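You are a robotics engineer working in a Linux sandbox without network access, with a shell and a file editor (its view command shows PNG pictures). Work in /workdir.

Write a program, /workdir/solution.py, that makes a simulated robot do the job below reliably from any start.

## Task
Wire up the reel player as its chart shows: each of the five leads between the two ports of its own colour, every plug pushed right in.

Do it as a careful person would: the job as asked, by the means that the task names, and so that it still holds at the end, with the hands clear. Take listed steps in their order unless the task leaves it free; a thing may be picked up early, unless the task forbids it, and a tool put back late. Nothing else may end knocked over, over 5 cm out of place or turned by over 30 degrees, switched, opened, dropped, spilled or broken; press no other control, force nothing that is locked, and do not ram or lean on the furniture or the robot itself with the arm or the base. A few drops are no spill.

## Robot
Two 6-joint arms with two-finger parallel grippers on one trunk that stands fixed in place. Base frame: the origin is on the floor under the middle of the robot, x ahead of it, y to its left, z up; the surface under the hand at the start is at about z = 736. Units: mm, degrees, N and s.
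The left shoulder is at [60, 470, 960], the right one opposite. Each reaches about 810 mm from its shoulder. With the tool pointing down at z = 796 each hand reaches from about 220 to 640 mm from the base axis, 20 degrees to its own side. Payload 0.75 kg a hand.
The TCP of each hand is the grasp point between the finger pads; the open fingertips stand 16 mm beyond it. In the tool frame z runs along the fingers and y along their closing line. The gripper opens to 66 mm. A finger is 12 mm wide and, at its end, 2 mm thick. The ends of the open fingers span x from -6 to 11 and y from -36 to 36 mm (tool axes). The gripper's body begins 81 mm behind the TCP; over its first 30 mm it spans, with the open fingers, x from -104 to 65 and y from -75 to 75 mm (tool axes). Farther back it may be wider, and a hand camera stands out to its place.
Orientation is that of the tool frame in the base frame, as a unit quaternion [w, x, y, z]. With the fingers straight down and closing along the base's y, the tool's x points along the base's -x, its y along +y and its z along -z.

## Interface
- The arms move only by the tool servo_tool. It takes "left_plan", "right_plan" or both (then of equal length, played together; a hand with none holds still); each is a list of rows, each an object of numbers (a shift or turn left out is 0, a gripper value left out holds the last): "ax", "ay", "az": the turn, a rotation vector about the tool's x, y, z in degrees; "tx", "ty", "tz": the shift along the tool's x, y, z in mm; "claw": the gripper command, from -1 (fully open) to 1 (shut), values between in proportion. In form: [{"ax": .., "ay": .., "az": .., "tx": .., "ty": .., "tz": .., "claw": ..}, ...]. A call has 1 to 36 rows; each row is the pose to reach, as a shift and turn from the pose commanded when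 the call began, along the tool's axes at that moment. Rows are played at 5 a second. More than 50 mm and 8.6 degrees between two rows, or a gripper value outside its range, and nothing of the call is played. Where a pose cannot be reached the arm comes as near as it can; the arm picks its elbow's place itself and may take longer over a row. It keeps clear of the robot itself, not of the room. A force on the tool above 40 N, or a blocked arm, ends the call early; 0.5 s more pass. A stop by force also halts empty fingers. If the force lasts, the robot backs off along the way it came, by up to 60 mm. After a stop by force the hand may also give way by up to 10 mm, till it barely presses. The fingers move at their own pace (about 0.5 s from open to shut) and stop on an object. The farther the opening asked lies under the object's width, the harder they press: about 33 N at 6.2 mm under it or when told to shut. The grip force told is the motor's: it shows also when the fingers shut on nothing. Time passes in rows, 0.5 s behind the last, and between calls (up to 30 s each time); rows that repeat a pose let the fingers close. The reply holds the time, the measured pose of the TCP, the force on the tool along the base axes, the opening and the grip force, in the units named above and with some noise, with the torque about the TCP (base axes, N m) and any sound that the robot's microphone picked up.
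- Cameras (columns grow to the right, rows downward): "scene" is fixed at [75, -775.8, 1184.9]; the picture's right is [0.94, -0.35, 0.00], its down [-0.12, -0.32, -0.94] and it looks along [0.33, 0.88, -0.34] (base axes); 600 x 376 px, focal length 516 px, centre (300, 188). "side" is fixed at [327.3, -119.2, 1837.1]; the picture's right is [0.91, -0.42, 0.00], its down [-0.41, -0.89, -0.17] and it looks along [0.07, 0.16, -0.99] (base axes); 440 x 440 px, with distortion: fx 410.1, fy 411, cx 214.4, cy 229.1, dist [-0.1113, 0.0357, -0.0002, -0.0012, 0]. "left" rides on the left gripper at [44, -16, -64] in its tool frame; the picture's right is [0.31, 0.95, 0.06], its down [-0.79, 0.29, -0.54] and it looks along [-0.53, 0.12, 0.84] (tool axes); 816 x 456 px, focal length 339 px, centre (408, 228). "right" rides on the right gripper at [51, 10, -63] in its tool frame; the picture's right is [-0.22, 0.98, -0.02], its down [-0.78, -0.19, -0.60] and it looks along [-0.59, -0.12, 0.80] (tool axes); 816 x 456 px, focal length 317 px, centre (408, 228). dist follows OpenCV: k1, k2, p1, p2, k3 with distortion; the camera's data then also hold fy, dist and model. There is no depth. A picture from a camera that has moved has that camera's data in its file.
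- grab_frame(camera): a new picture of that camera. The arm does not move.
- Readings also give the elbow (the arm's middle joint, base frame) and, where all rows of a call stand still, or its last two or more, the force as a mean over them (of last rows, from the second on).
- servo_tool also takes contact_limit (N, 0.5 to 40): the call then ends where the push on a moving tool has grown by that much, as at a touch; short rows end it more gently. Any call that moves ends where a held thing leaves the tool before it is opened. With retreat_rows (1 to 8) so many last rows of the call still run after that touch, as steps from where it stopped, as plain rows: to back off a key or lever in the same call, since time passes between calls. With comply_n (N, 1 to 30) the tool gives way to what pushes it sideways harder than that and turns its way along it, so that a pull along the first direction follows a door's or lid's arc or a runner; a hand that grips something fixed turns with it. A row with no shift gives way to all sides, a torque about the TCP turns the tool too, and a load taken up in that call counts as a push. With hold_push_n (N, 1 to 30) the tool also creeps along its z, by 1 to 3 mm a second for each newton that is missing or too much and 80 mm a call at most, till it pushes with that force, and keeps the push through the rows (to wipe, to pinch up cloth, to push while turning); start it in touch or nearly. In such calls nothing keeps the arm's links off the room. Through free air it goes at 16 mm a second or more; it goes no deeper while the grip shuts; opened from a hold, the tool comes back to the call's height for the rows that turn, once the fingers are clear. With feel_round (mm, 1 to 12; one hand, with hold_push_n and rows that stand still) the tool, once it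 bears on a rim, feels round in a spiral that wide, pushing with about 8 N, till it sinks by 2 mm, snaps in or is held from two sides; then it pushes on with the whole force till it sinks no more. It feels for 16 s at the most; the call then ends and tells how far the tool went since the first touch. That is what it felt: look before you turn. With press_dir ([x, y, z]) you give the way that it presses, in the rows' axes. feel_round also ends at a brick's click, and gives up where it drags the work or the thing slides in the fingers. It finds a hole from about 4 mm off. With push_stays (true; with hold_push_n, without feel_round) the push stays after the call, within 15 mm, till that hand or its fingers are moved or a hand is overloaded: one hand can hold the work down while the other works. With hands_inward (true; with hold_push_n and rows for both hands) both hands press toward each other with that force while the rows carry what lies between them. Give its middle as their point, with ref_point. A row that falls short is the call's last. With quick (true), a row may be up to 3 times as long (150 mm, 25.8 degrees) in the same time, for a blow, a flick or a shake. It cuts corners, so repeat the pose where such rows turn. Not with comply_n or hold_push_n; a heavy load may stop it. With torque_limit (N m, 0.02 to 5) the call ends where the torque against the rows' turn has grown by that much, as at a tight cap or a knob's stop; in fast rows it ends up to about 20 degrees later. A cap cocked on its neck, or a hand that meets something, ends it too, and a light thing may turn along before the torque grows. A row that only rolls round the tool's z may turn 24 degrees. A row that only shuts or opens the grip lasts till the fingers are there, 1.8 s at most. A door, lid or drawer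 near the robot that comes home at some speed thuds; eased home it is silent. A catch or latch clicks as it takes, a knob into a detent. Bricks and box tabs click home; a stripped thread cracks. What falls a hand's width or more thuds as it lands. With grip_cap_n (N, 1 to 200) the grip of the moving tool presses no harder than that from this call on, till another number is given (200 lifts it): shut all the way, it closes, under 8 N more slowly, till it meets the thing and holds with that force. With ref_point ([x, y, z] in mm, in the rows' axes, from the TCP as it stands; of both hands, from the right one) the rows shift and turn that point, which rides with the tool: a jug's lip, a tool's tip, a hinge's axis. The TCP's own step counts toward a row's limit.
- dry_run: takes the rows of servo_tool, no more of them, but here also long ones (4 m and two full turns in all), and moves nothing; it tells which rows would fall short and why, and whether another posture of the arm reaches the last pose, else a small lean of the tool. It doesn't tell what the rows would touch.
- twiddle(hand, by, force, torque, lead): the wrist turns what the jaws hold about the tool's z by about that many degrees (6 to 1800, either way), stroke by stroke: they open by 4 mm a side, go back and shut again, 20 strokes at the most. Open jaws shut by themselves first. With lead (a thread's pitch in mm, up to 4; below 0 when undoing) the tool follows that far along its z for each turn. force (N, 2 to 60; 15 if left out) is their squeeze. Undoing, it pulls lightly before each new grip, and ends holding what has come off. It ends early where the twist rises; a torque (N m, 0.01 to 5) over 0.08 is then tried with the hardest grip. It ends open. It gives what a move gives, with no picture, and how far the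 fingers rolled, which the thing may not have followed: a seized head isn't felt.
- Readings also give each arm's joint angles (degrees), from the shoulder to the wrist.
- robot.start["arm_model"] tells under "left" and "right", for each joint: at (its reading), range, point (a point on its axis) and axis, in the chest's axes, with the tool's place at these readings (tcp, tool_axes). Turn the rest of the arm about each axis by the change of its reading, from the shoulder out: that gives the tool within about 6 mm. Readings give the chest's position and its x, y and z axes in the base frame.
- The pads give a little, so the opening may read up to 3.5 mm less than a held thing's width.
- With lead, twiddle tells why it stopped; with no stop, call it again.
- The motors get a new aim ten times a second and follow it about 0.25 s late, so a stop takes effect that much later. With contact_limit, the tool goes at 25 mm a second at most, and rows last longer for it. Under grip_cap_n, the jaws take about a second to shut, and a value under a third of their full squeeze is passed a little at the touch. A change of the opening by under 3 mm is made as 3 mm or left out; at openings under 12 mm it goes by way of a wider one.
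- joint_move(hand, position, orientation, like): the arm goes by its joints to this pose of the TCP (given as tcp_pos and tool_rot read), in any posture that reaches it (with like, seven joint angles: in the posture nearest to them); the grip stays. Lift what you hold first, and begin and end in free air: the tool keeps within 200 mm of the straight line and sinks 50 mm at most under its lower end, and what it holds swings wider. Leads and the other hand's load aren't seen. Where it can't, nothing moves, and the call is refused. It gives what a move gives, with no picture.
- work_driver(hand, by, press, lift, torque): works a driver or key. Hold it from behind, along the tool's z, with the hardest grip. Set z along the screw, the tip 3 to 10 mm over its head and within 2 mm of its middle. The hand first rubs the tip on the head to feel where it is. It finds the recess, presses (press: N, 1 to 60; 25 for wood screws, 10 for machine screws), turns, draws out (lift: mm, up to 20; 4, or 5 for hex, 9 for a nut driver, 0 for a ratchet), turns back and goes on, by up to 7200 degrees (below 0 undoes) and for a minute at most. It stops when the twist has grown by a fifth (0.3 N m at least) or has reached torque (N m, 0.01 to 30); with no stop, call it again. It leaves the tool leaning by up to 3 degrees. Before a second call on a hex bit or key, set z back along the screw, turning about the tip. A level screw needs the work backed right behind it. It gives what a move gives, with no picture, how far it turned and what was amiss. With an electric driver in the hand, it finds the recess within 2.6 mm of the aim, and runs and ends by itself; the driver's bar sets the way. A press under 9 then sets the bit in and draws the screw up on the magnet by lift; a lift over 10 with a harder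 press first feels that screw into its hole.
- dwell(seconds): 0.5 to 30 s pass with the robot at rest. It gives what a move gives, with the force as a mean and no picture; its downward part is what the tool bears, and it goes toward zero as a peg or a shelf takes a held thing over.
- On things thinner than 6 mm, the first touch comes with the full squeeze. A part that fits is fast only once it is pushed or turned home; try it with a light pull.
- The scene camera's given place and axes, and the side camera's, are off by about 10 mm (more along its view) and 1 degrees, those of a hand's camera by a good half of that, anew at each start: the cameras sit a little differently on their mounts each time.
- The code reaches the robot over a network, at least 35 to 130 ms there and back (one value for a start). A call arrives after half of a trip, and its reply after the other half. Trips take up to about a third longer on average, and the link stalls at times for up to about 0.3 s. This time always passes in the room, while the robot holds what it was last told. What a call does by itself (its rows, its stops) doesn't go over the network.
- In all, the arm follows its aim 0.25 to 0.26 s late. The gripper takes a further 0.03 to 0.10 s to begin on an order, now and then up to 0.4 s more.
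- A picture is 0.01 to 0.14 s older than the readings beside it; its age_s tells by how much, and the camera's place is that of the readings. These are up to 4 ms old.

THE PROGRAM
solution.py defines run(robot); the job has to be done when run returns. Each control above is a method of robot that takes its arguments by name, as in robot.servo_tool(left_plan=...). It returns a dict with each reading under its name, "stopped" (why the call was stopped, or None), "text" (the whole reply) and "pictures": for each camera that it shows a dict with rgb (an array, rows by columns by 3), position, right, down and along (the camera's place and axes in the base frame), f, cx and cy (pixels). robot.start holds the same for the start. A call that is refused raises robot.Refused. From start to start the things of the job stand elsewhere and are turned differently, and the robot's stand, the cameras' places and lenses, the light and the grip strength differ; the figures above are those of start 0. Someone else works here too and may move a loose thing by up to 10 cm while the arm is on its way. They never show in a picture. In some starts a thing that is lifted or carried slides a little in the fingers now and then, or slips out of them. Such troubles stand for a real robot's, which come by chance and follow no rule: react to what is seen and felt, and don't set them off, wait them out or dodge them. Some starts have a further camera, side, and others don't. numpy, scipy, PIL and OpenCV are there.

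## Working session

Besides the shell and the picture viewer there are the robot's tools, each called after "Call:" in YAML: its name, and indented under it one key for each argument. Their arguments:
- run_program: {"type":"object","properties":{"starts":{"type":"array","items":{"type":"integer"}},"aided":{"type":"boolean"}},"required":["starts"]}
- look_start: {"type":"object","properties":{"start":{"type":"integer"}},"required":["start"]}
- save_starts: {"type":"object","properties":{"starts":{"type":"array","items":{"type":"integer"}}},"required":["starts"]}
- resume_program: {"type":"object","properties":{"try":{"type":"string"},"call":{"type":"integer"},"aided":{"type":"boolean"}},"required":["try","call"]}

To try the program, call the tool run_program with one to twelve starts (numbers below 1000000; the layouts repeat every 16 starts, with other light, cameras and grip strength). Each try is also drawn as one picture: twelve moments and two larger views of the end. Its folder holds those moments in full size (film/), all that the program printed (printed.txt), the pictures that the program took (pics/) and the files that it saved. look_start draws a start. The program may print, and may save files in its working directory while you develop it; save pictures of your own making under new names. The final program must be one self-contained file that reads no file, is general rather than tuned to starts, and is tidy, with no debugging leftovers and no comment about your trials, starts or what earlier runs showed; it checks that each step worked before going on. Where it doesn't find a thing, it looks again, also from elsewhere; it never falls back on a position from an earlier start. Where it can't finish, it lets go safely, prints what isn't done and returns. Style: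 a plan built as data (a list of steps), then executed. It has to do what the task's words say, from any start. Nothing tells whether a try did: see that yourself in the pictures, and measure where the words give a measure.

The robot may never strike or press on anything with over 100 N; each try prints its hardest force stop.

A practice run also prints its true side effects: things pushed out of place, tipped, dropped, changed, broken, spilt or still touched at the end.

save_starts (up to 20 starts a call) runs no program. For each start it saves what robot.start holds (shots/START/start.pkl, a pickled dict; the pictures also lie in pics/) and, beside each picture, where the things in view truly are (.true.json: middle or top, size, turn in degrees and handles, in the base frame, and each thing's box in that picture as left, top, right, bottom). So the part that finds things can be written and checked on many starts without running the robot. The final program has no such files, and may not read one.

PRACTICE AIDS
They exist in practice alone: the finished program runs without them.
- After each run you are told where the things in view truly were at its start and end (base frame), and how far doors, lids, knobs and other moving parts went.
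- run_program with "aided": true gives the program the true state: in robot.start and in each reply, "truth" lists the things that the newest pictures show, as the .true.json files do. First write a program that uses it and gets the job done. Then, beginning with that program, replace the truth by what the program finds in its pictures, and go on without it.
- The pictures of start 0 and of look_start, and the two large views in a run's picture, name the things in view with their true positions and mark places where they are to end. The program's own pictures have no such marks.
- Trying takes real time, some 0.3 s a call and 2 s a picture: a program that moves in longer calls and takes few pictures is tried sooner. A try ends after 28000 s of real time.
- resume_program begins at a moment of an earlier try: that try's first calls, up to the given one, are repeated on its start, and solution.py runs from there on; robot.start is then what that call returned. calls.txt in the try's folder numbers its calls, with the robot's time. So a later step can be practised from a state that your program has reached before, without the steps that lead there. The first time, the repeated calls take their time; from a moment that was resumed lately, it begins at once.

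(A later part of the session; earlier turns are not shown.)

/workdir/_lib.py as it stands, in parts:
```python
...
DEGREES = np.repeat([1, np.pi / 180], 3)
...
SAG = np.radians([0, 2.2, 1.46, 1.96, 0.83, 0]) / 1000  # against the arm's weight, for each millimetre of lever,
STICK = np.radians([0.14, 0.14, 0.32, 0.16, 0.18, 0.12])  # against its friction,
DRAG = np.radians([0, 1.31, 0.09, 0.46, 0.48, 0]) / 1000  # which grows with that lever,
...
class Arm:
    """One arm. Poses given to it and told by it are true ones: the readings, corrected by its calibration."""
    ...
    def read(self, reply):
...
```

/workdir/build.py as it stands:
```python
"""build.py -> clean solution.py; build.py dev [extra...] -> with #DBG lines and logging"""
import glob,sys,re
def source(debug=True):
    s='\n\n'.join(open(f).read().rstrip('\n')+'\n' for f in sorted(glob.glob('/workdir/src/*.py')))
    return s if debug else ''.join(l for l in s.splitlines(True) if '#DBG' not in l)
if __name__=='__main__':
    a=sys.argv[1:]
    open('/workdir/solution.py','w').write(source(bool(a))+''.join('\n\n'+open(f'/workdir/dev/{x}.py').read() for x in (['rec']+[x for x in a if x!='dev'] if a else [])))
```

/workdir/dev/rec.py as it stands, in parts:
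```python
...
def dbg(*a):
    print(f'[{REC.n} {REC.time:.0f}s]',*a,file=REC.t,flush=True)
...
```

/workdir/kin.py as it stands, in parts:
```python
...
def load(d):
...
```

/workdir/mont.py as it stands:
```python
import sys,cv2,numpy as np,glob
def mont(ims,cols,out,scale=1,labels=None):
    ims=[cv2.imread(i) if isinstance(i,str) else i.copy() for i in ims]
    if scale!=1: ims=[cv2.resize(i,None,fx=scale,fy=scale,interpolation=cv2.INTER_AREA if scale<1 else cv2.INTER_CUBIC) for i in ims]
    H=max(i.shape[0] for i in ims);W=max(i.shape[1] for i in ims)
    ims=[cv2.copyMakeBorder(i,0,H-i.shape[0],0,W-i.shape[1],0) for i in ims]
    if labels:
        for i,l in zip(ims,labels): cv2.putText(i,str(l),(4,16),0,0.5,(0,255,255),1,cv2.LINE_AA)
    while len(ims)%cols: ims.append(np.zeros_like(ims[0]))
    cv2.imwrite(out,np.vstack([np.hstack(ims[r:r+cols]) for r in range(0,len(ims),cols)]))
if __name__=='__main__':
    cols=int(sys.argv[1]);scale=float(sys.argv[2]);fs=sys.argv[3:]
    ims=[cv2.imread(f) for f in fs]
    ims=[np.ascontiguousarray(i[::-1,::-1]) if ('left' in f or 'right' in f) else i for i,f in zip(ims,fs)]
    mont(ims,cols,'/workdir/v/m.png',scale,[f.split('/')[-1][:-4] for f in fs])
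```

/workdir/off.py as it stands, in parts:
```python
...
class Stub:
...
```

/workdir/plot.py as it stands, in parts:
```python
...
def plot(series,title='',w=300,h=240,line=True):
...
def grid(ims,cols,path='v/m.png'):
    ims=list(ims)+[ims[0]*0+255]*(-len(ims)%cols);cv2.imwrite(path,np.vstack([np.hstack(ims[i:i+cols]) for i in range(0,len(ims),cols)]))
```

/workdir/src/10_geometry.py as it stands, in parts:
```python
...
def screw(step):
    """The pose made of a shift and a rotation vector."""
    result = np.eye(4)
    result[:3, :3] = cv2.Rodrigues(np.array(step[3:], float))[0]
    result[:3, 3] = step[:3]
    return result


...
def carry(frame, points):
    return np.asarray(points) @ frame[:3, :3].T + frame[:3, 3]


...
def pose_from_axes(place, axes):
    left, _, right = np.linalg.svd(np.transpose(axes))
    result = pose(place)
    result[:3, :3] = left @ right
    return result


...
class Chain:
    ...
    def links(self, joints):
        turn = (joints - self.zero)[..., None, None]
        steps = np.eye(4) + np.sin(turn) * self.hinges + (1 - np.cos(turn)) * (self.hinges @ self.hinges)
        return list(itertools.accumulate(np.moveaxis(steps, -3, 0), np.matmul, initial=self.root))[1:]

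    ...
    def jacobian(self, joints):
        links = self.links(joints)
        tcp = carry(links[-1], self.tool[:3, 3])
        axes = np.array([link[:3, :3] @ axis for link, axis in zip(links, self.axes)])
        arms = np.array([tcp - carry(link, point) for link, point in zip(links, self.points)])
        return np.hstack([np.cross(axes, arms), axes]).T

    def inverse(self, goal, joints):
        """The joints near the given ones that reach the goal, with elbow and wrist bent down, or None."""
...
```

```bash
cd /workdir && cat kin.py plot.py c14.py | head -120; ls runs/017_start1 | head; head -5 runs/017_start1/calls.txt; ls -la --time-style=full-iso runs/017_start1/pics | sed -n '4,8p;$p'; du -sh runs/017_start1; df -h /workdir | tail -1
```

```text
import numpy as np,pickle,glob,os
from scipy.spatial.transform import Rotation as Rot
from base import qmat,orient,ypr
J6=[0,1,3,4,5,6]
def rv(v): return Rot.from_rotvec(v).as_matrix()
def load(d):
    f=open(d+'/log.pkl','rb');L=[]
    while 1:
        try: L.append(pickle.load(f))
        except EOFError: break
    fs=[x for x in sorted(glob.glob(d+'/pics/*.png'),key=lambda x:int(os.path.basename(x).split('_')[0])) if not os.path.basename(x).startswith('000')]
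    g=[l for l in L if l[0]=='grab_frame']
    if len(g)==len(fs):
        for l,x in zip(g,fs): l[2]['file']=x
    else: print('pic count',len(g),len(fs))
    return L
class Kin:
    def __init__(s,m):
        s.at=np.radians(m['at'])[J6];s.pt=np.array(m['point'])[J6]+[0,0,960];s.ax=np.array(m['axis'])[J6];s.ax/=np.linalg.norm(s.ax,axis=1)[:,None]
        s.p=np.array(m['tcp'])+[0,0,960];u,_,v=np.linalg.svd(np.array(m['tool_axes']).T);s.R=u@v
    def fk(s,q):
        R=np.eye(3);t=np.zeros(3);P=[];A=[]
        for i in range(6):
            P.append(R@s.pt[i]+t);A.append(R@s.ax[i])
            r=rv(s.ax[i]*(q[i]-s.at[i]));t=t+R@(s.pt[i]-r@s.pt[i]);R=R@r
        p=R@s.p+t;A=np.array(A)
        return p,R@s.R,np.vstack([np.cross(A,p-np.array(P)).T,A.T])
    def ik(s,p,R,q):
        q=q.copy()
        for i in range(20):
            p0,R0,J=s.fk(q);e=np.r_[p-p0,Rot.from_matrix(R@R0.T).as_rotvec()]
            d=np.linalg.solve(J,e);q+=d
            if abs(d).max()<1e-7:break
        return q
import numpy as np,cv2
from mont import mont
def plot(series,title='',w=300,h=240,line=True):
    im=np.full((h,w,3),255,'u1');A=np.vstack([np.c_[x,y] for x,y in series]);lo,hi=A.min(0),A.max(0)+1e-9
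    f=lambda p:tuple(((p-lo)/(hi-lo)*[w-20,-(h-40)]+[10,h-15]).round().astype(int).tolist())
    cv2.line(im,f(np.array([0,lo[1]])),f(np.array([0,hi[1]])),(200,200,200));cv2.line(im,f(np.array([lo[0],0])),f(np.array([hi[0],0])),(200,200,200))
    for (x,y),c in zip(series,[(200,0,0),(0,0,220),(0,150,0),(0,150,200),(150,0,150),(0,0,0)]*9):
        P=[f(p) for p in np.c_[x,y]]
        for i,p in enumerate(P):
            cv2.circle(im,p,2,c,-1)
            if i and line: cv2.line(im,P[i-1],p,c,1,cv2.LINE_AA)
    cv2.putText(im,'%s x[%.2f %.2f] y[%.2f %.2f]'%(title,lo[0],hi[0],lo[1],hi[1]),(2,12),0,.38,(0,0,0),1,cv2.LINE_AA);cv2.rectangle(im,(0,0),(w-1,h-1),(0,0,0))
    return im
def grid(ims,cols,path='v/m.png'):
    ims=list(ims)+[ims[0]*0+255]*(-len(ims)%cols);cv2.imwrite(path,np.vstack([np.hstack(ims[i:i+cols]) for i in range(0,len(ims),cols)]))
from off import *
from plot import *
def track(d):
    L=load(d);r=Stub(L[1][1].get('start',L[0][2]));A={h:Arm(r,h) for h in('left','right')};D={h:[] for h in A};n=0
    for name,kw,o in L[1:]:
        n+=name!='note'
        if name=='note' and 'aims' in kw and n==0:
            for a,m in zip(A.values(),kw['aims']): a.aim=m
        if name=='joint_move':
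            w,x,y,z=kw['orientation'];A[kw['hand']].aim=pose_from_axes(kw['position'],Rotation.from_quat([x,y,z,w]).as_matrix().T)
        if name!='servo_tool': continue
        h='left' if 'left_plan' in kw else 'right';a=A[h];w=kw[h+'_plan'][-1];a.aim=a.aim@screw(np.array([w[k] for k in('tx','ty','tz','ax','ay','az')])*DEGREES);a.read(o)
        if o['stopped']: a.aim=a.tool;continue
        q=a.chain.inverse(a.aim,a.joints);J=a.chain.jacobian(a.joints);tau=J.T@np.r_[np.array(o.get(h+'_mean force',a.force))/1000,o[h+'_wrist_torque']]
        D[h].append(np.r_[np.degrees(q),np.degrees(a.joints),-tau,n])
    return {h:np.array(x) for h,x in D.items()}
if __name__=='__main__':
  ims=[]
  for h,X in track('runs/013_start1').items():
    X=X[-157:-1].reshape(6,26,-1)
    ims+=[plot([(X[j,:,j]-X[j,:,6+j],X[j,:,12+j])],f'J{j+1} tau/e',260,220) for j in range(6)]
    ims+=[plot([(X[j,:,j]-X[j,0,j],X[j,:,6+j]-X[j,0,j])],f'J{j+1} q/aim',260,220) for j in range(6)]
  grid(ims,6)
calls.txt
dbg.txt
film
film.png
log.pkl
pics
printed.txt
solution.py
1 0.8 s joint_move
2 1.5 s joint_move
3 4.1 s servo_tool
4 6.6 s servo_tool
5 7.7 s dwell
-rw-r--r-- 1 agent agent    195 1970-01-01 00:00:00.000000000 +0000 000_left.json
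-rw-r--r-- 1 agent agent 497762 1970-01-01 00:00:00.000000000 +0000 000_left.png
-rw-r--r-- 1 agent agent    198 1970-01-01 00:00:00.000000000 +0000 000_right.json
-rw-r--r-- 1 agent agent 459090 1970-01-01 00:00:00.000000000 +0000 000_right.png
-rw-r--r-- 1 agent agent    196 1970-01-01 00:00:00.000000000 +0000 000_scene.json
-rw-r--r-- 1 agent agent 452998 1970-01-01 00:00:00.000000000 +0000 999_left.png
123M	runs/017_start1
/dev/vda        252G  2.4G   79G   3% /
```

```bash
cd /workdir && cat > d1.py <<'EOF'
from off import *
from plot import *
def track(d):
    L=load(d);r=Stub(L[0][2]);A={h:Arm(r,h) for h in('left','right')};D=[];n=0
    for name,kw,o in L[1:]:
        n+=name!='note'
        if name=='joint_move':
            w,x,y,z=kw['orientation'];A[kw['hand']].aim=pose_from_axes(kw['position'],Rotation.from_quat([x,y,z,w]).as_matrix().T)
        if name=='dwell' and D:
            a=A[D[-1]['h']];a.read(o);D[-1]['q2']=np.degrees(a.joints)
        if name!='servo_tool': continue
        h='left' if 'left_plan' in kw else 'right';a=A[h];q0=a.joints
        aims=[a.aim]+[a.aim@screw(np.array([w[k] for k in('tx','ty','tz','ax','ay','az')])*DEGREES) for w in kw[h+'_plan']];a.aim=aims[-1];a.read(o)
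        if o['stopped']: continue
        Q=[];q=a.joints
        for m in aims[::-1][:8]:
            q2=a.chain.inverse(m,q);q=q if q2 is None else q2;Q.append(q)
        D.append(dict(n=n,h=h,aim=np.degrees(Q[::-1]),q=np.degrees(a.joints),q0=np.degrees(q0),J=a.chain.jacobian(a.joints),F=a.force,rows=len(aims)-1,w=a.opening,links=[carry(l,p) for l,p in zip(a.chain.links(a.joints),a.chain.points)],tau=o[h+'_wrist_torque']))
    return D
if __name__=='__main__':
    D=track('runs/017_start1');pickle.dump(D,open('v/d17.pkl','wb'))
    for d in D:
        if 676<d['n']<697:
            print(d['n'],d['rows'],'dq',d['q']-d['q0'],'e',d['aim'][-1]-d['q'],'last',d['aim'][-1]-d['aim'][-2],'sag',np.degrees(SAG*d['J'][2])[1:3],np.degrees(STICK+DRAG*abs(d['J'][2]))[1:3])
EOF
OPENBLAS_NUM_THREADS=1 python3 d1.py
```

```text
679 7 dq [-1.46  5.52 -2.52 -5.23 -1.69  4.53] e [-0.02 -0.54 -0.29 -1.5  -0.2   1.39] last [-0.19  0.79 -0.35 -0.88 -0.22  0.77] sag [-1.   -0.37] [0.74 0.34]
682 2 dq [-0.58  0.23 -0.75  1.42 -0.09 -1.89] e [ 0.02 -0.54 -0.58 -0.07 -0.21  0.13] last [-0.3   1.62 -0.51  1.24 -0.08 -1.4 ] sag [-1.01 -0.38] [0.74 0.34]
683 6 dq [-0.63  0.57 -0.94  0.52 -0.38 -1.21] e [-0.2  -0.48 -1.    0.42 -0.01 -0.56] last [-0.14  0.11 -0.23  0.17 -0.03 -0.32] sag [-1.02 -0.38] [0.75 0.34]
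684 1 dq [ 0.01 -0.01 -0.22  0.9   0.08 -1.15] e [-0.61 -2.07 -0.84 -0.64  0.33  0.67] last [-0.4  -1.6  -0.06 -0.17  0.42  0.08] sag [-1.02 -0.38] [0.75 0.34]
685 1 dq [ 0.15  0.02 -0.02 -0.43  0.12  0.87] e [-1.19 -2.17 -0.87 -0.71  0.24  0.06] last [-0.43 -0.09 -0.05 -0.5   0.03  0.25] sag [-1.02 -0.38] [0.75 0.34]
686 1 dq [ 0.03  0.02 -0.04  0.05  0.1  -0.17] e [-1.66 -2.28 -0.8  -0.89  0.04  0.09] last [-0.44 -0.08  0.02 -0.12 -0.1  -0.14] sag [-1.02 -0.38] [0.75 0.34]
687 1 dq [-0.08 -0.08  0.05  0.22 -0.13 -0.86] e [-2.01 -2.28 -0.59 -1.23 -0.05  1.09] last [-0.44 -0.08  0.26 -0.12 -0.22  0.14] sag [-1.02 -0.38] [0.75 0.34]
688 1 dq [ 0.02  0.01  0.15 -0.78 -0.11  1.18] e [-2.46 -2.38 -0.72 -0.58  0.09 -0.08] last [-0.43 -0.09  0.02 -0.13  0.03  0.02] sag [-1.02 -0.38] [0.75 0.34]
689 1 dq [-0.1  -0.04 -0.19  1.08 -0.04 -1.14] e [-2.81 -2.42 -1.36 -1.4   0.48  0.8 ] last [-0.45 -0.07 -0.82  0.26  0.35 -0.26] sag [-1.02 -0.38] [0.75 0.34]
690 2 dq [ 0.16  0.48  0.24 -1.54  0.15  1.96] e [ 0.15 -0.72 -0.09 -0.1   0.12 -0.05] last [ 0.26  1.57  0.07 -0.3  -0.07  0.44] sag [-1.02 -0.38] [0.74 0.34]
691 3 dq [ 1.02 -1.18  1.56 -0.43  0.46  1.37] e [ 0.17 -2.11  0.18 -0.51  0.03  0.47] last [ 0.35 -0.37  0.61 -0.27  0.11  0.62] sag [-1.   -0.37] [0.73 0.34]
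694 2 dq [-0.47  0.21 -0.2  -1.08 -0.53  0.94] e [-0.08 -0.57 -0.8   0.33 -0.07 -0.69] last [-0.22  1.61 -0.66 -0.12 -0.12 -0.15] sag [-1.01 -0.38] [0.74 0.34]
695 6 dq [-0.63  0.59 -1.29  1.55  0.12 -2.41] e [-0.31 -0.53 -0.88  0.16 -0.39 -0.33] last [-0.14  0.11 -0.23  0.17 -0.03 -0.32] sag [-1.02 -0.38] [0.75 0.34]
696 1 dq [ 0.01  0.04 -0.16  0.59 -0.06 -0.79] e [-0.71 -2.18 -0.76 -0.62 -0.28  0.57] last [-0.39 -1.61 -0.04 -0.18  0.04  0.11] sag [-1.02 -0.38] [0.75 0.34]
```

```bash
cd /workdir && cat > d2.py <<'EOF'
from off import *
from plot import *
import re
D=pickle.load(open('v/d17.pkl','rb'))
push={int(m[1]) for m in re.finditer(r'\[(\d+) \d+s\]     ',open('runs/017_start1/dbg.txt').read())}
ims=[]
def feats(d):
    P=d['links'];J=d['J'];ax=J[3:,1];rad=np.cross(ax,[0,0,1])
    return rad
for j in range(6):
    S=[d for d in D if d['n'] not in push and d['n']-1 not in push and d['n']-2 not in push and d['rows']>=4 and abs(d['q'][j]-d['q0'][j])>1 and np.all(np.diff(d['aim'][-5:,j])*np.sign(d['q'][j]-d['q0'][j])>0) and abs(d['aim'][-1,j]-d['aim'][0,j])>2]
    ser=[]
    for h in('left','right'):
      for s in(1,-1):
        T=[d for d in S if np.sign(d['q'][j]-d['q0'][j])==s and d['h']==h]
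        ser.append(([d['J'][2,j] for d in T],[d['aim'][-1,j]-d['q'][j] for d in T]))
    ims.append(plot(ser,f'J{j+1}',420,340,False))
grid(ims,3)
EOF
OPENBLAS_NUM_THREADS=1 python3 d2.py
```

```text
(no output)
```

View /workdir/v/m.png

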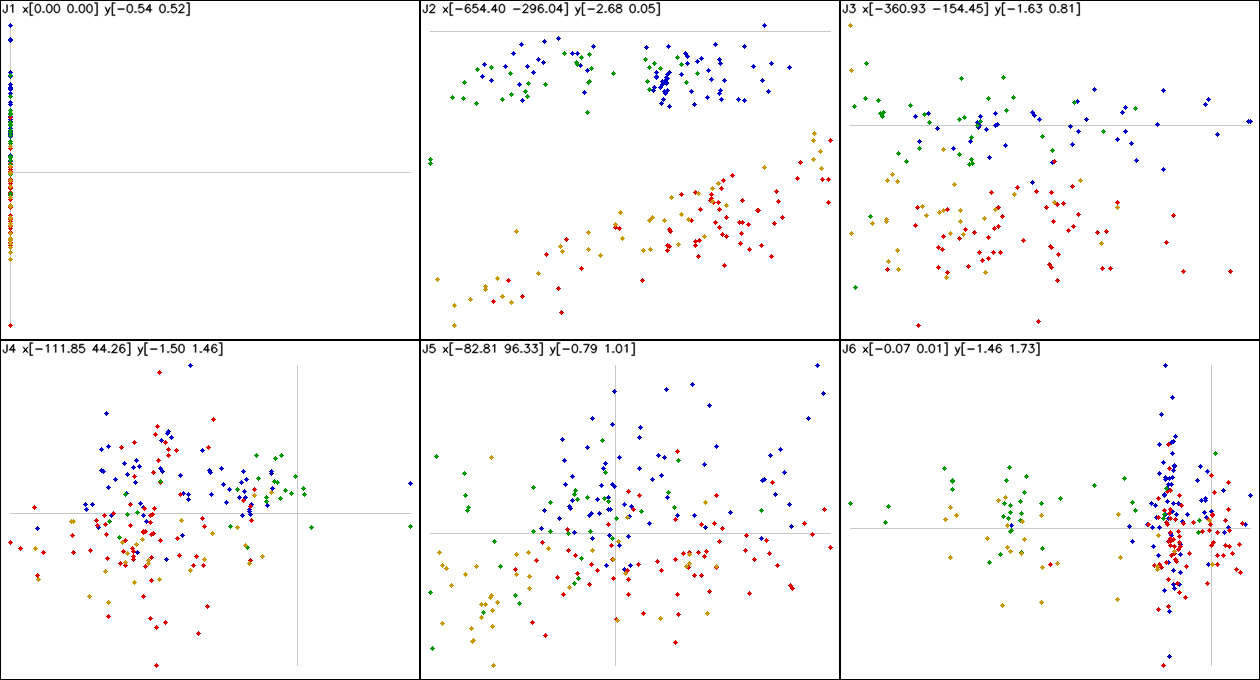

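```bash
cd /workdir && cat > d3.py <<'EOF'
from off import *
from plot import *
import re
D=pickle.load(open('v/d17.pkl','rb'))
push={int(m[1]) for m in re.finditer(r'\[(\d+) \d+s\]     ',open('runs/017_start1/dbg.txt').read())}
ims=[]
for j in (1,2):
    S=[d for d in D if d['n'] not in push and d['n']-1 not in push and d['n']-2 not in push and d['rows']>=4 and abs(d['q'][j]-d['q0'][j])>1 and np.all(np.diff(d['aim'][-5:,j])*np.sign(d['q'][j]-d['q0'][j])>0) and abs(d['aim'][-1,j]-d['aim'][0,j])>2]
    X=[]
    for d in S:
        P=d['links'];ax=d['J'][3:,j];lev=lambda p:np.cross(ax,p-P[j])[2]
        X.append([lev(P[2]),lev(P[4])-lev(P[2]),d['J'][2,j]-lev(P[4]),1,d['h']=='left',d['w']<21])
    X=np.array(X,float);s=np.array([np.sign(d['q'][j]-d['q0'][j]) for d in S]);y=np.array([d['aim'][-1,j]-d['q'][j] for d in S]);v=np.array([abs(d['aim'][-1,j]-d['aim'][-2,j]) for d in S])
    X[:,:3]/=1000
    for sg in(1,-1):
        m=s==sg;M=np.c_[X,v][m];r=least_squares(lambda c:M@c-y[m],np.zeros(M.shape[1]),loss='soft_l1',f_scale=.15);print(j,sg,m.sum(),r.x,'+-',np.sqrt(np.diag(np.linalg.pinv(M.T@M)))*r.fun.std(),r.fun.std())
        L=M[:,4]>0;ims.append(plot([((M@r.x)[k],y[m][k]) for k in(L,~L)],f'J{j+1} {sg}',320,300,False))
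        ims.append(plot([(v[m][k],y[m][k]) for k in(L,~L)],f'J{j+1} {sg} v',320,300,False))
grid(ims,4)
EOF
OPENBLAS_NUM_THREADS=1 python3 d3.py; grep -B1 -E "^\[[0-9 s]+\]     0.0" runs/017_start1/dbg.txt | grep -A1 held | grep -v held | grep -v '^--' | awk 'NR<10 || NR%5==0'
```

```text
1 1 107 [ 0.18 -0.67  1.47 -0.5   0.05  0.    0.01] +- [0.51 0.6  0.56 0.17 0.04 0.05 0.06] 0.18031938925148475
1 -1 101 [ 4.68  2.39  0.81 -0.32 -0.13  0.01 -0.04] +- [0.26 0.51 0.64 0.16 0.04 0.05 0.03] 0.1666345992439095
2 1 75 [ 0.    0.92 -0.61  0.2  -0.03 -0.05  0.04] +- [0.   0.83 0.99 0.24 0.07 0.11 0.07] 0.24902039574805068
2 -1 85 [ 0.    0.16  0.76 -0.57 -0.2   0.02 -0.13] +- [0.   1.1  1.37 0.33 0.08 0.1  0.07] 0.3236562529876951
[135 195s]     0.0 [-0.4 -1.1 0.7] [-0.2 -0.1] [-9 13  4] 
[197 264s]     0.0 [-0.8 -0.5 0.1] [0.3 -0.3] [-8 10  5] 
[257 333s]     0.0 [-0.5 -0.8 0.2] [-0.2 -0.3] [-11  12   3] 
[320 406s]     0.0 [-0.4 1.7 0.0] [-0.0 -0.2] [-13  -8   4] 
[379 471s]     0.0 [0.4 0.5 -1.0] [-0.0 -0.4] [-10 -11   3] 
[471 592s]     0.0 [0.9 -0.1 -0.6] [0.1 -0.2] [-15 -16   3] 
[554 684s]     0.0 [0.5 -0.0 -1.3] [-0.2 -0.2] [-9 -5  3] 
[618 758s]     0.0 [-0.8 1.4 -0.8] [0.1 0.0] [-9 -2  2] 
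[683 832s]     0.0 [-0.8 0.7 -2.8] [-0.1 -0.2] [-8  8  4] 
[695 842s]     0.0 [-0.9 1.0 -2.7] [0.1 -0.2] [-8  7  4] 
[755 896s]     0.0 [-1.2 1.3 -6.1] [-0.0 -0.4] [-8  5  6] 
[852 1006s]     0.0 [-1.2 0.7 -1.3] [0.3 -0.3] [-10   7   8] 
[953 1117s]     0.0 [-1.0 -1.1 -2.9] [-0.2 -0.3] [-6  3  5] 
[1013 1173s]     0.0 [-1.0 -1.3 -3.8] [-0.2 -0.3] [-8  7  4] 
[1098 1279s]     0.0 [-0.7 1.3 -3.7] [-0.3 -0.4] [-8  3  3] 
[1212 1397s]     0.0 [-0.7 1.9 -2.6] [-0.2 -0.2] [-8  5  4] 
[1295 1492s]     0.0 [-1.1 0.9 -3.5] [-0.1 -0.2] [-8  6  4] 
[1325 1523s]     0.0 [-1.3 -0.9 -3.6] [-0.1 -0.1] [-11   7   4] 
[1396 1612s]     0.0 [-0.4 1.0 -5.0] [-0.3 -0.1] [-7  4  3] 
[1438 1651s]     0.0 [0.4 -0.2 0.8] [0.0 -0.1] [-9  7  5] 
```

View /workdir/v/m.png

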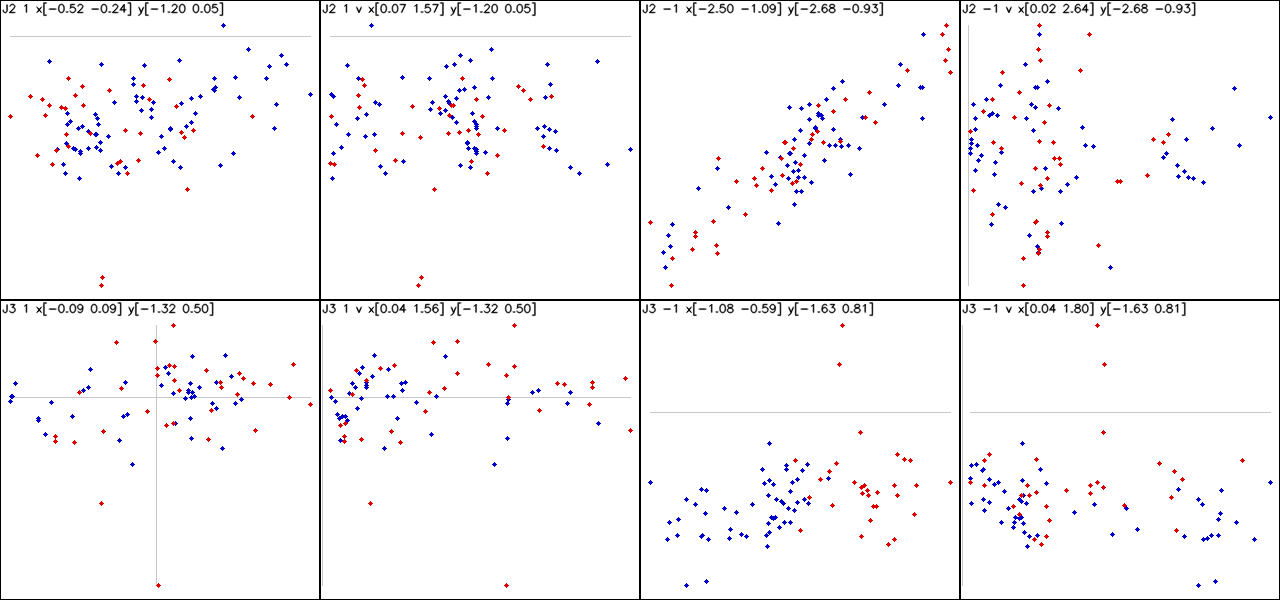

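```bash
cd /workdir && cat > d4.py <<'EOF'
from off import *
from plot import *
import re
D=pickle.load(open('v/d17.pkl','rb'))
push={int(m[1]) for m in re.finditer(r'\[(\d+) \d+s\]     ',open('runs/017_start1/dbg.txt').read())}
ims=[]
for h in('left','right'):
  for j in (0,1,2):
    S=[d for d in D if d['h']==h and d['n'] not in push and d['n']-1 not in push and d['n']-2 not in push and d['rows']>=4 and abs(d['q'][j]-d['q0'][j])>1 and np.all(np.diff(d['aim'][-5:,j])*np.sign(d['q'][j]-d['q0'][j])>0) and abs(d['aim'][-1,j]-d['aim'][0,j])>2]
    ser=[]
    for s in(1,-1):
        T=[d for d in S if np.sign(d['q'][j]-d['q0'][j])==s]
        e=np.array([d['aim'][-1,j]-d['q'][j]-np.degrees(SAG*d['J'][2]+s*(STICK+DRAG*abs(d['J'][2])))[j] for d in T]);n=np.array([d['n'] for d in T])
        ser.append((n,np.clip(e,-.8,.8)));print(h,j,s,'%.2f %.2f'%(np.median(e[n<480]),np.median(e[n>510])))
    ims.append(plot(ser,f'{h} J{j+1}',420,300,False))
grid(ims,3)
EOF
OPENBLAS_NUM_THREADS=1 python3 d4.py;  sed -n '/^\[453/,/^\[514/p;/^\[536/,/^\[579/p' runs/017_start1/dbg.txt
```

```text
left 0 1 0.00 0.15
left 0 -1 -0.02 0.12
left 1 1 0.07 -0.23
left 1 -1 0.03 -0.29
left 2 1 0.05 0.07
left 2 -1 -0.10 -0.19
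right 0 1 -0.01 0.00
right 0 -1 -0.02 -0.09
right 1 1 -0.16 -0.06
right 1 -1 -0.02 -0.02
right 2 1 0.20 -0.05
right 2 -1 0.09 -0.10
[453 565s]  plug [0.3 0.1 -0.1 0.4 1.4 2.2] 0.88 1.00
[453 565s]  lies [-124.4 -176.7 5.1 21.9 -0.9 -4.5]
[453 565s]  grip right 20 -21 3
[458 570s]  astride [0.7 0.6 1.2] [0.0 -1.0 4.0] [0.3 -0.0 -0.1 0.0 1.5 -0.2] 0.86
[459 572s]  shut 10.9 -0.6 [-1.9 0.0 -1.5 0.0 0.3 -4.5]
[466 586s]  held [-0.7 -0.3 -1.5 -0.6 0.4 0.4] 0.86 0.87
[469 589s]  held [-0.1 -0.4 -1.7 -0.6 0.8 2.1] 0.86 0.87
[471 592s]     0.0 [0.9 -0.1 -0.6] [0.1 -0.2] [-15 -16   3] 
[472 593s]     2.0 [1.7 -0.2 -0.4] [0.2 -0.2] [-18 -17   2] 
[473 594s]     4.0 [2.1 -0.3 -0.6] [0.1 -0.2] [-20 -17   0] 
[474 595s]     6.0 [3.0 -0.7 -0.6] [0.2 -0.2] [-13  -7   1] 
[475 596s]     5.0 [4.0 -0.4 -0.6] [-0.1 -0.2] [-21 -16   2] 
[476 596s]     6.0 [4.2 -0.3 -0.6] [0.1 -0.3] [-22 -16   3] 
[477 597s]     9.0 [5.3 -0.5 -0.9] [-0.0 -0.3] [-27 -16   3] 
[478 598s]     10.0 [5.8 -0.4 -0.9] [-0.2 -0.3] [-26 -15   3] 
[479 599s]     13.0 [6.6 -0.6 -0.9] [-0.2 -0.3] [-31 -17   3] 
[480 599s]     16.0 [7.0 -0.6 1.1] [0.1 -0.5] [-30 -15  -6] 
[481 600s]     19.0 [7.5 -0.6 2.4] [-0.2 -0.4] [-11   6  -6] 
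[483 602s]  rested
[483 602s]  STOPPED stopped in row 1 (right hand): the force on the tool passed its limit at 40 N (the readings are from after the stop); the commanded pose is now the measured one [7.3 0.1 3.0] False
[484 603s]     5.0 [7.5 -0.2 2.5] [-0.5 -0.4] [11 18 -3] 
[485 604s]     8.0 [7.5 -0.3 2.5] [-0.3 -0.3] [12 21 -3] 
[486 604s]     11.0 [7.7 -0.4 1.7] [-0.2 -0.2] [ 0 14  4] 
[487 605s]     14.0 [7.7 -0.6 1.6] [-0.2 -0.2] [-12   4   1] 
[488 606s]     17.0 [7.6 -0.8 1.6] [-0.2 -0.3] [-20  -3   0] 
[489 607s]     20.0 [7.6 -0.9 1.6] [-0.2 -0.2] [-23  -7   0] 
[491 609s]  rested
[491 609s]  STOPPED stopped in row 1 (right hand): the force on the tool passed its limit at 40 N (the readings are from after the stop); the commanded pose is now the measured one [7.6 0.0 1.4] False
[492 610s]     5.0 [7.4 -0.4 1.7] [-0.2 0.0] [ 9 16 -4] 
[493 610s]     8.0 [7.4 -0.6 1.4] [-0.3 -0.1] [-23 -13   2] 
[494 611s]     11.0 [7.6 -0.6 1.4] [-0.2 -0.3] [-24 -10   3] 
[495 612s]     14.0 [7.8 -0.7 1.3] [-0.2 -0.3] [-22  -5   4] 
[497 614s]  rested
[497 614s]  STOPPED stopped in row 1 (right hand): the force on the tool passed its limit at 40 N (the readings are from after the stop); the commanded pose is now the measured one [7.7 0.4 1.3] False
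[498 615s]     5.0 [7.7 -0.1 1.3] [-0.7 -0.1] [11 18 -3] 
[499 616s]     8.0 [7.7 -0.2 1.2] [-0.7 -0.3] [ 0  9 -3] 
[500 616s]     11.0 [7.7 -0.7 1.9] [-0.5 -0.8] [-28 -19  -8] 
[501 617s]     14.0 [8.1 -0.5 1.9] [-0.4 -0.5] [-2 14 -3] 
[502 618s]     17.0 [10.4 -0.8 0.7] [-0.5 -0.1] [-28 -13   2] 
[503 619s]     18.0 [10.7 -0.7 0.7] [-0.4 0.0] [-10   4   2] 
[505 621s]  rested
[505 621s]  STOPPED stopped in row 1 (right hand): the force on the tool passed its limit at 40 N (the readings are from after the stop); the commanded pose is now the measured one [11.4 0.0 2.0] True
[514 630s]  seated green 0 [-1.2 0.8 0.3 -0.0 -3.5 -4.0] 0.94 1.00
[536 657s]  plug [0.1 0.0 0.1 0.1 0.4 1.4] 0.92 1.00
[536 657s]  lies [-88.2 -327.6 4.3 -64.3 -0.7 5.2]
[536 657s]  grip right 25 -13 19
[541 663s]  astride [-0.7 0.5 0.1] [-7.0 -5.0 7.0] [-0.4 0.3 0.2 0.1 0.4 4.5] 0.94
[542 664s]  shut 11.1 -0.4 [0.4 0.0 -0.2 -0.0 -0.4 9.4]
[549 678s]  held [0.3 -0.0 0.2 -0.4 -0.0 10.5] 0.95 0.94
[552 681s]  held [0.4 -0.1 0.2 -0.4 -0.0 10.6] 0.95 0.95
[554 684s]     0.0 [0.5 -0.0 -1.3] [-0.2 -0.2] [-9 -5  3] 
[555 685s]     2.0 [1.0 -0.1 -1.3] [0.2 -0.1] [-11  -6   3] 
[556 686s]     4.0 [1.1 -0.1 -1.1] [0.2 -0.1] [-13  -5  -1] 
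[557 686s]     6.0 [2.0 -0.3 -1.2] [-0.1 -0.2] [-6  1 -1] 
[558 687s]     8.0 [2.8 -0.3 -1.2] [0.0 -0.2] [-17  -4   2] 
[559 688s]     5.0 [3.5 -0.3 -1.3] [-0.1 -0.2] [-19  -6   5] 
[560 689s]     8.0 [4.2 -0.1 -1.1] [0.1 -0.1] [-19  -4   5] 
[561 689s]     11.0 [4.6 -0.3 -1.1] [0.0 -0.1] [-25  -7   4] 
[562 690s]     14.0 [4.6 -0.4 -1.1] [-0.2 -0.4] [-22  -5   3] 
[563 691s]     17.0 [5.1 -0.4 -1.3] [-0.0 -0.2] [-27  -6   2] 
[564 692s]     20.0 [6.4 -0.7 -1.2] [0.3 -0.1] [-27  -5   1] 
[565 692s]     21.0 [6.8 -0.7 -1.2] [0.1 -0.1] [-31  -6   0] 
[566 693s]     24.0 [8.2 -0.9 -0.9] [-0.1 0.0] [-30  -5  -2] 
[567 694s]     25.0 [9.3 -0.9 -1.2] [0.3 -0.1] [-28  -3  -3] click
[568 695s]     23.0 [9.7 -1.0 -1.2] [0.0 -0.1] [-30  -5  -1] click
[569 695s]     23.0 [9.7 -1.0 -1.2] [0.0 -0.1] [-31  -5   0] click
[569 695s]  PRESS green right 25 push 26.0 [0.6 -1.0 -1.2] True
[570 696s]     0.0 [9.8 -0.1 -1.0] [-0.2 -0.1] [-4 -2  4] click
[579 705s]  seated green 0 [-0.2 0.7 -0.5 -0.1 1.0 10.6] 0.94 1.00
```

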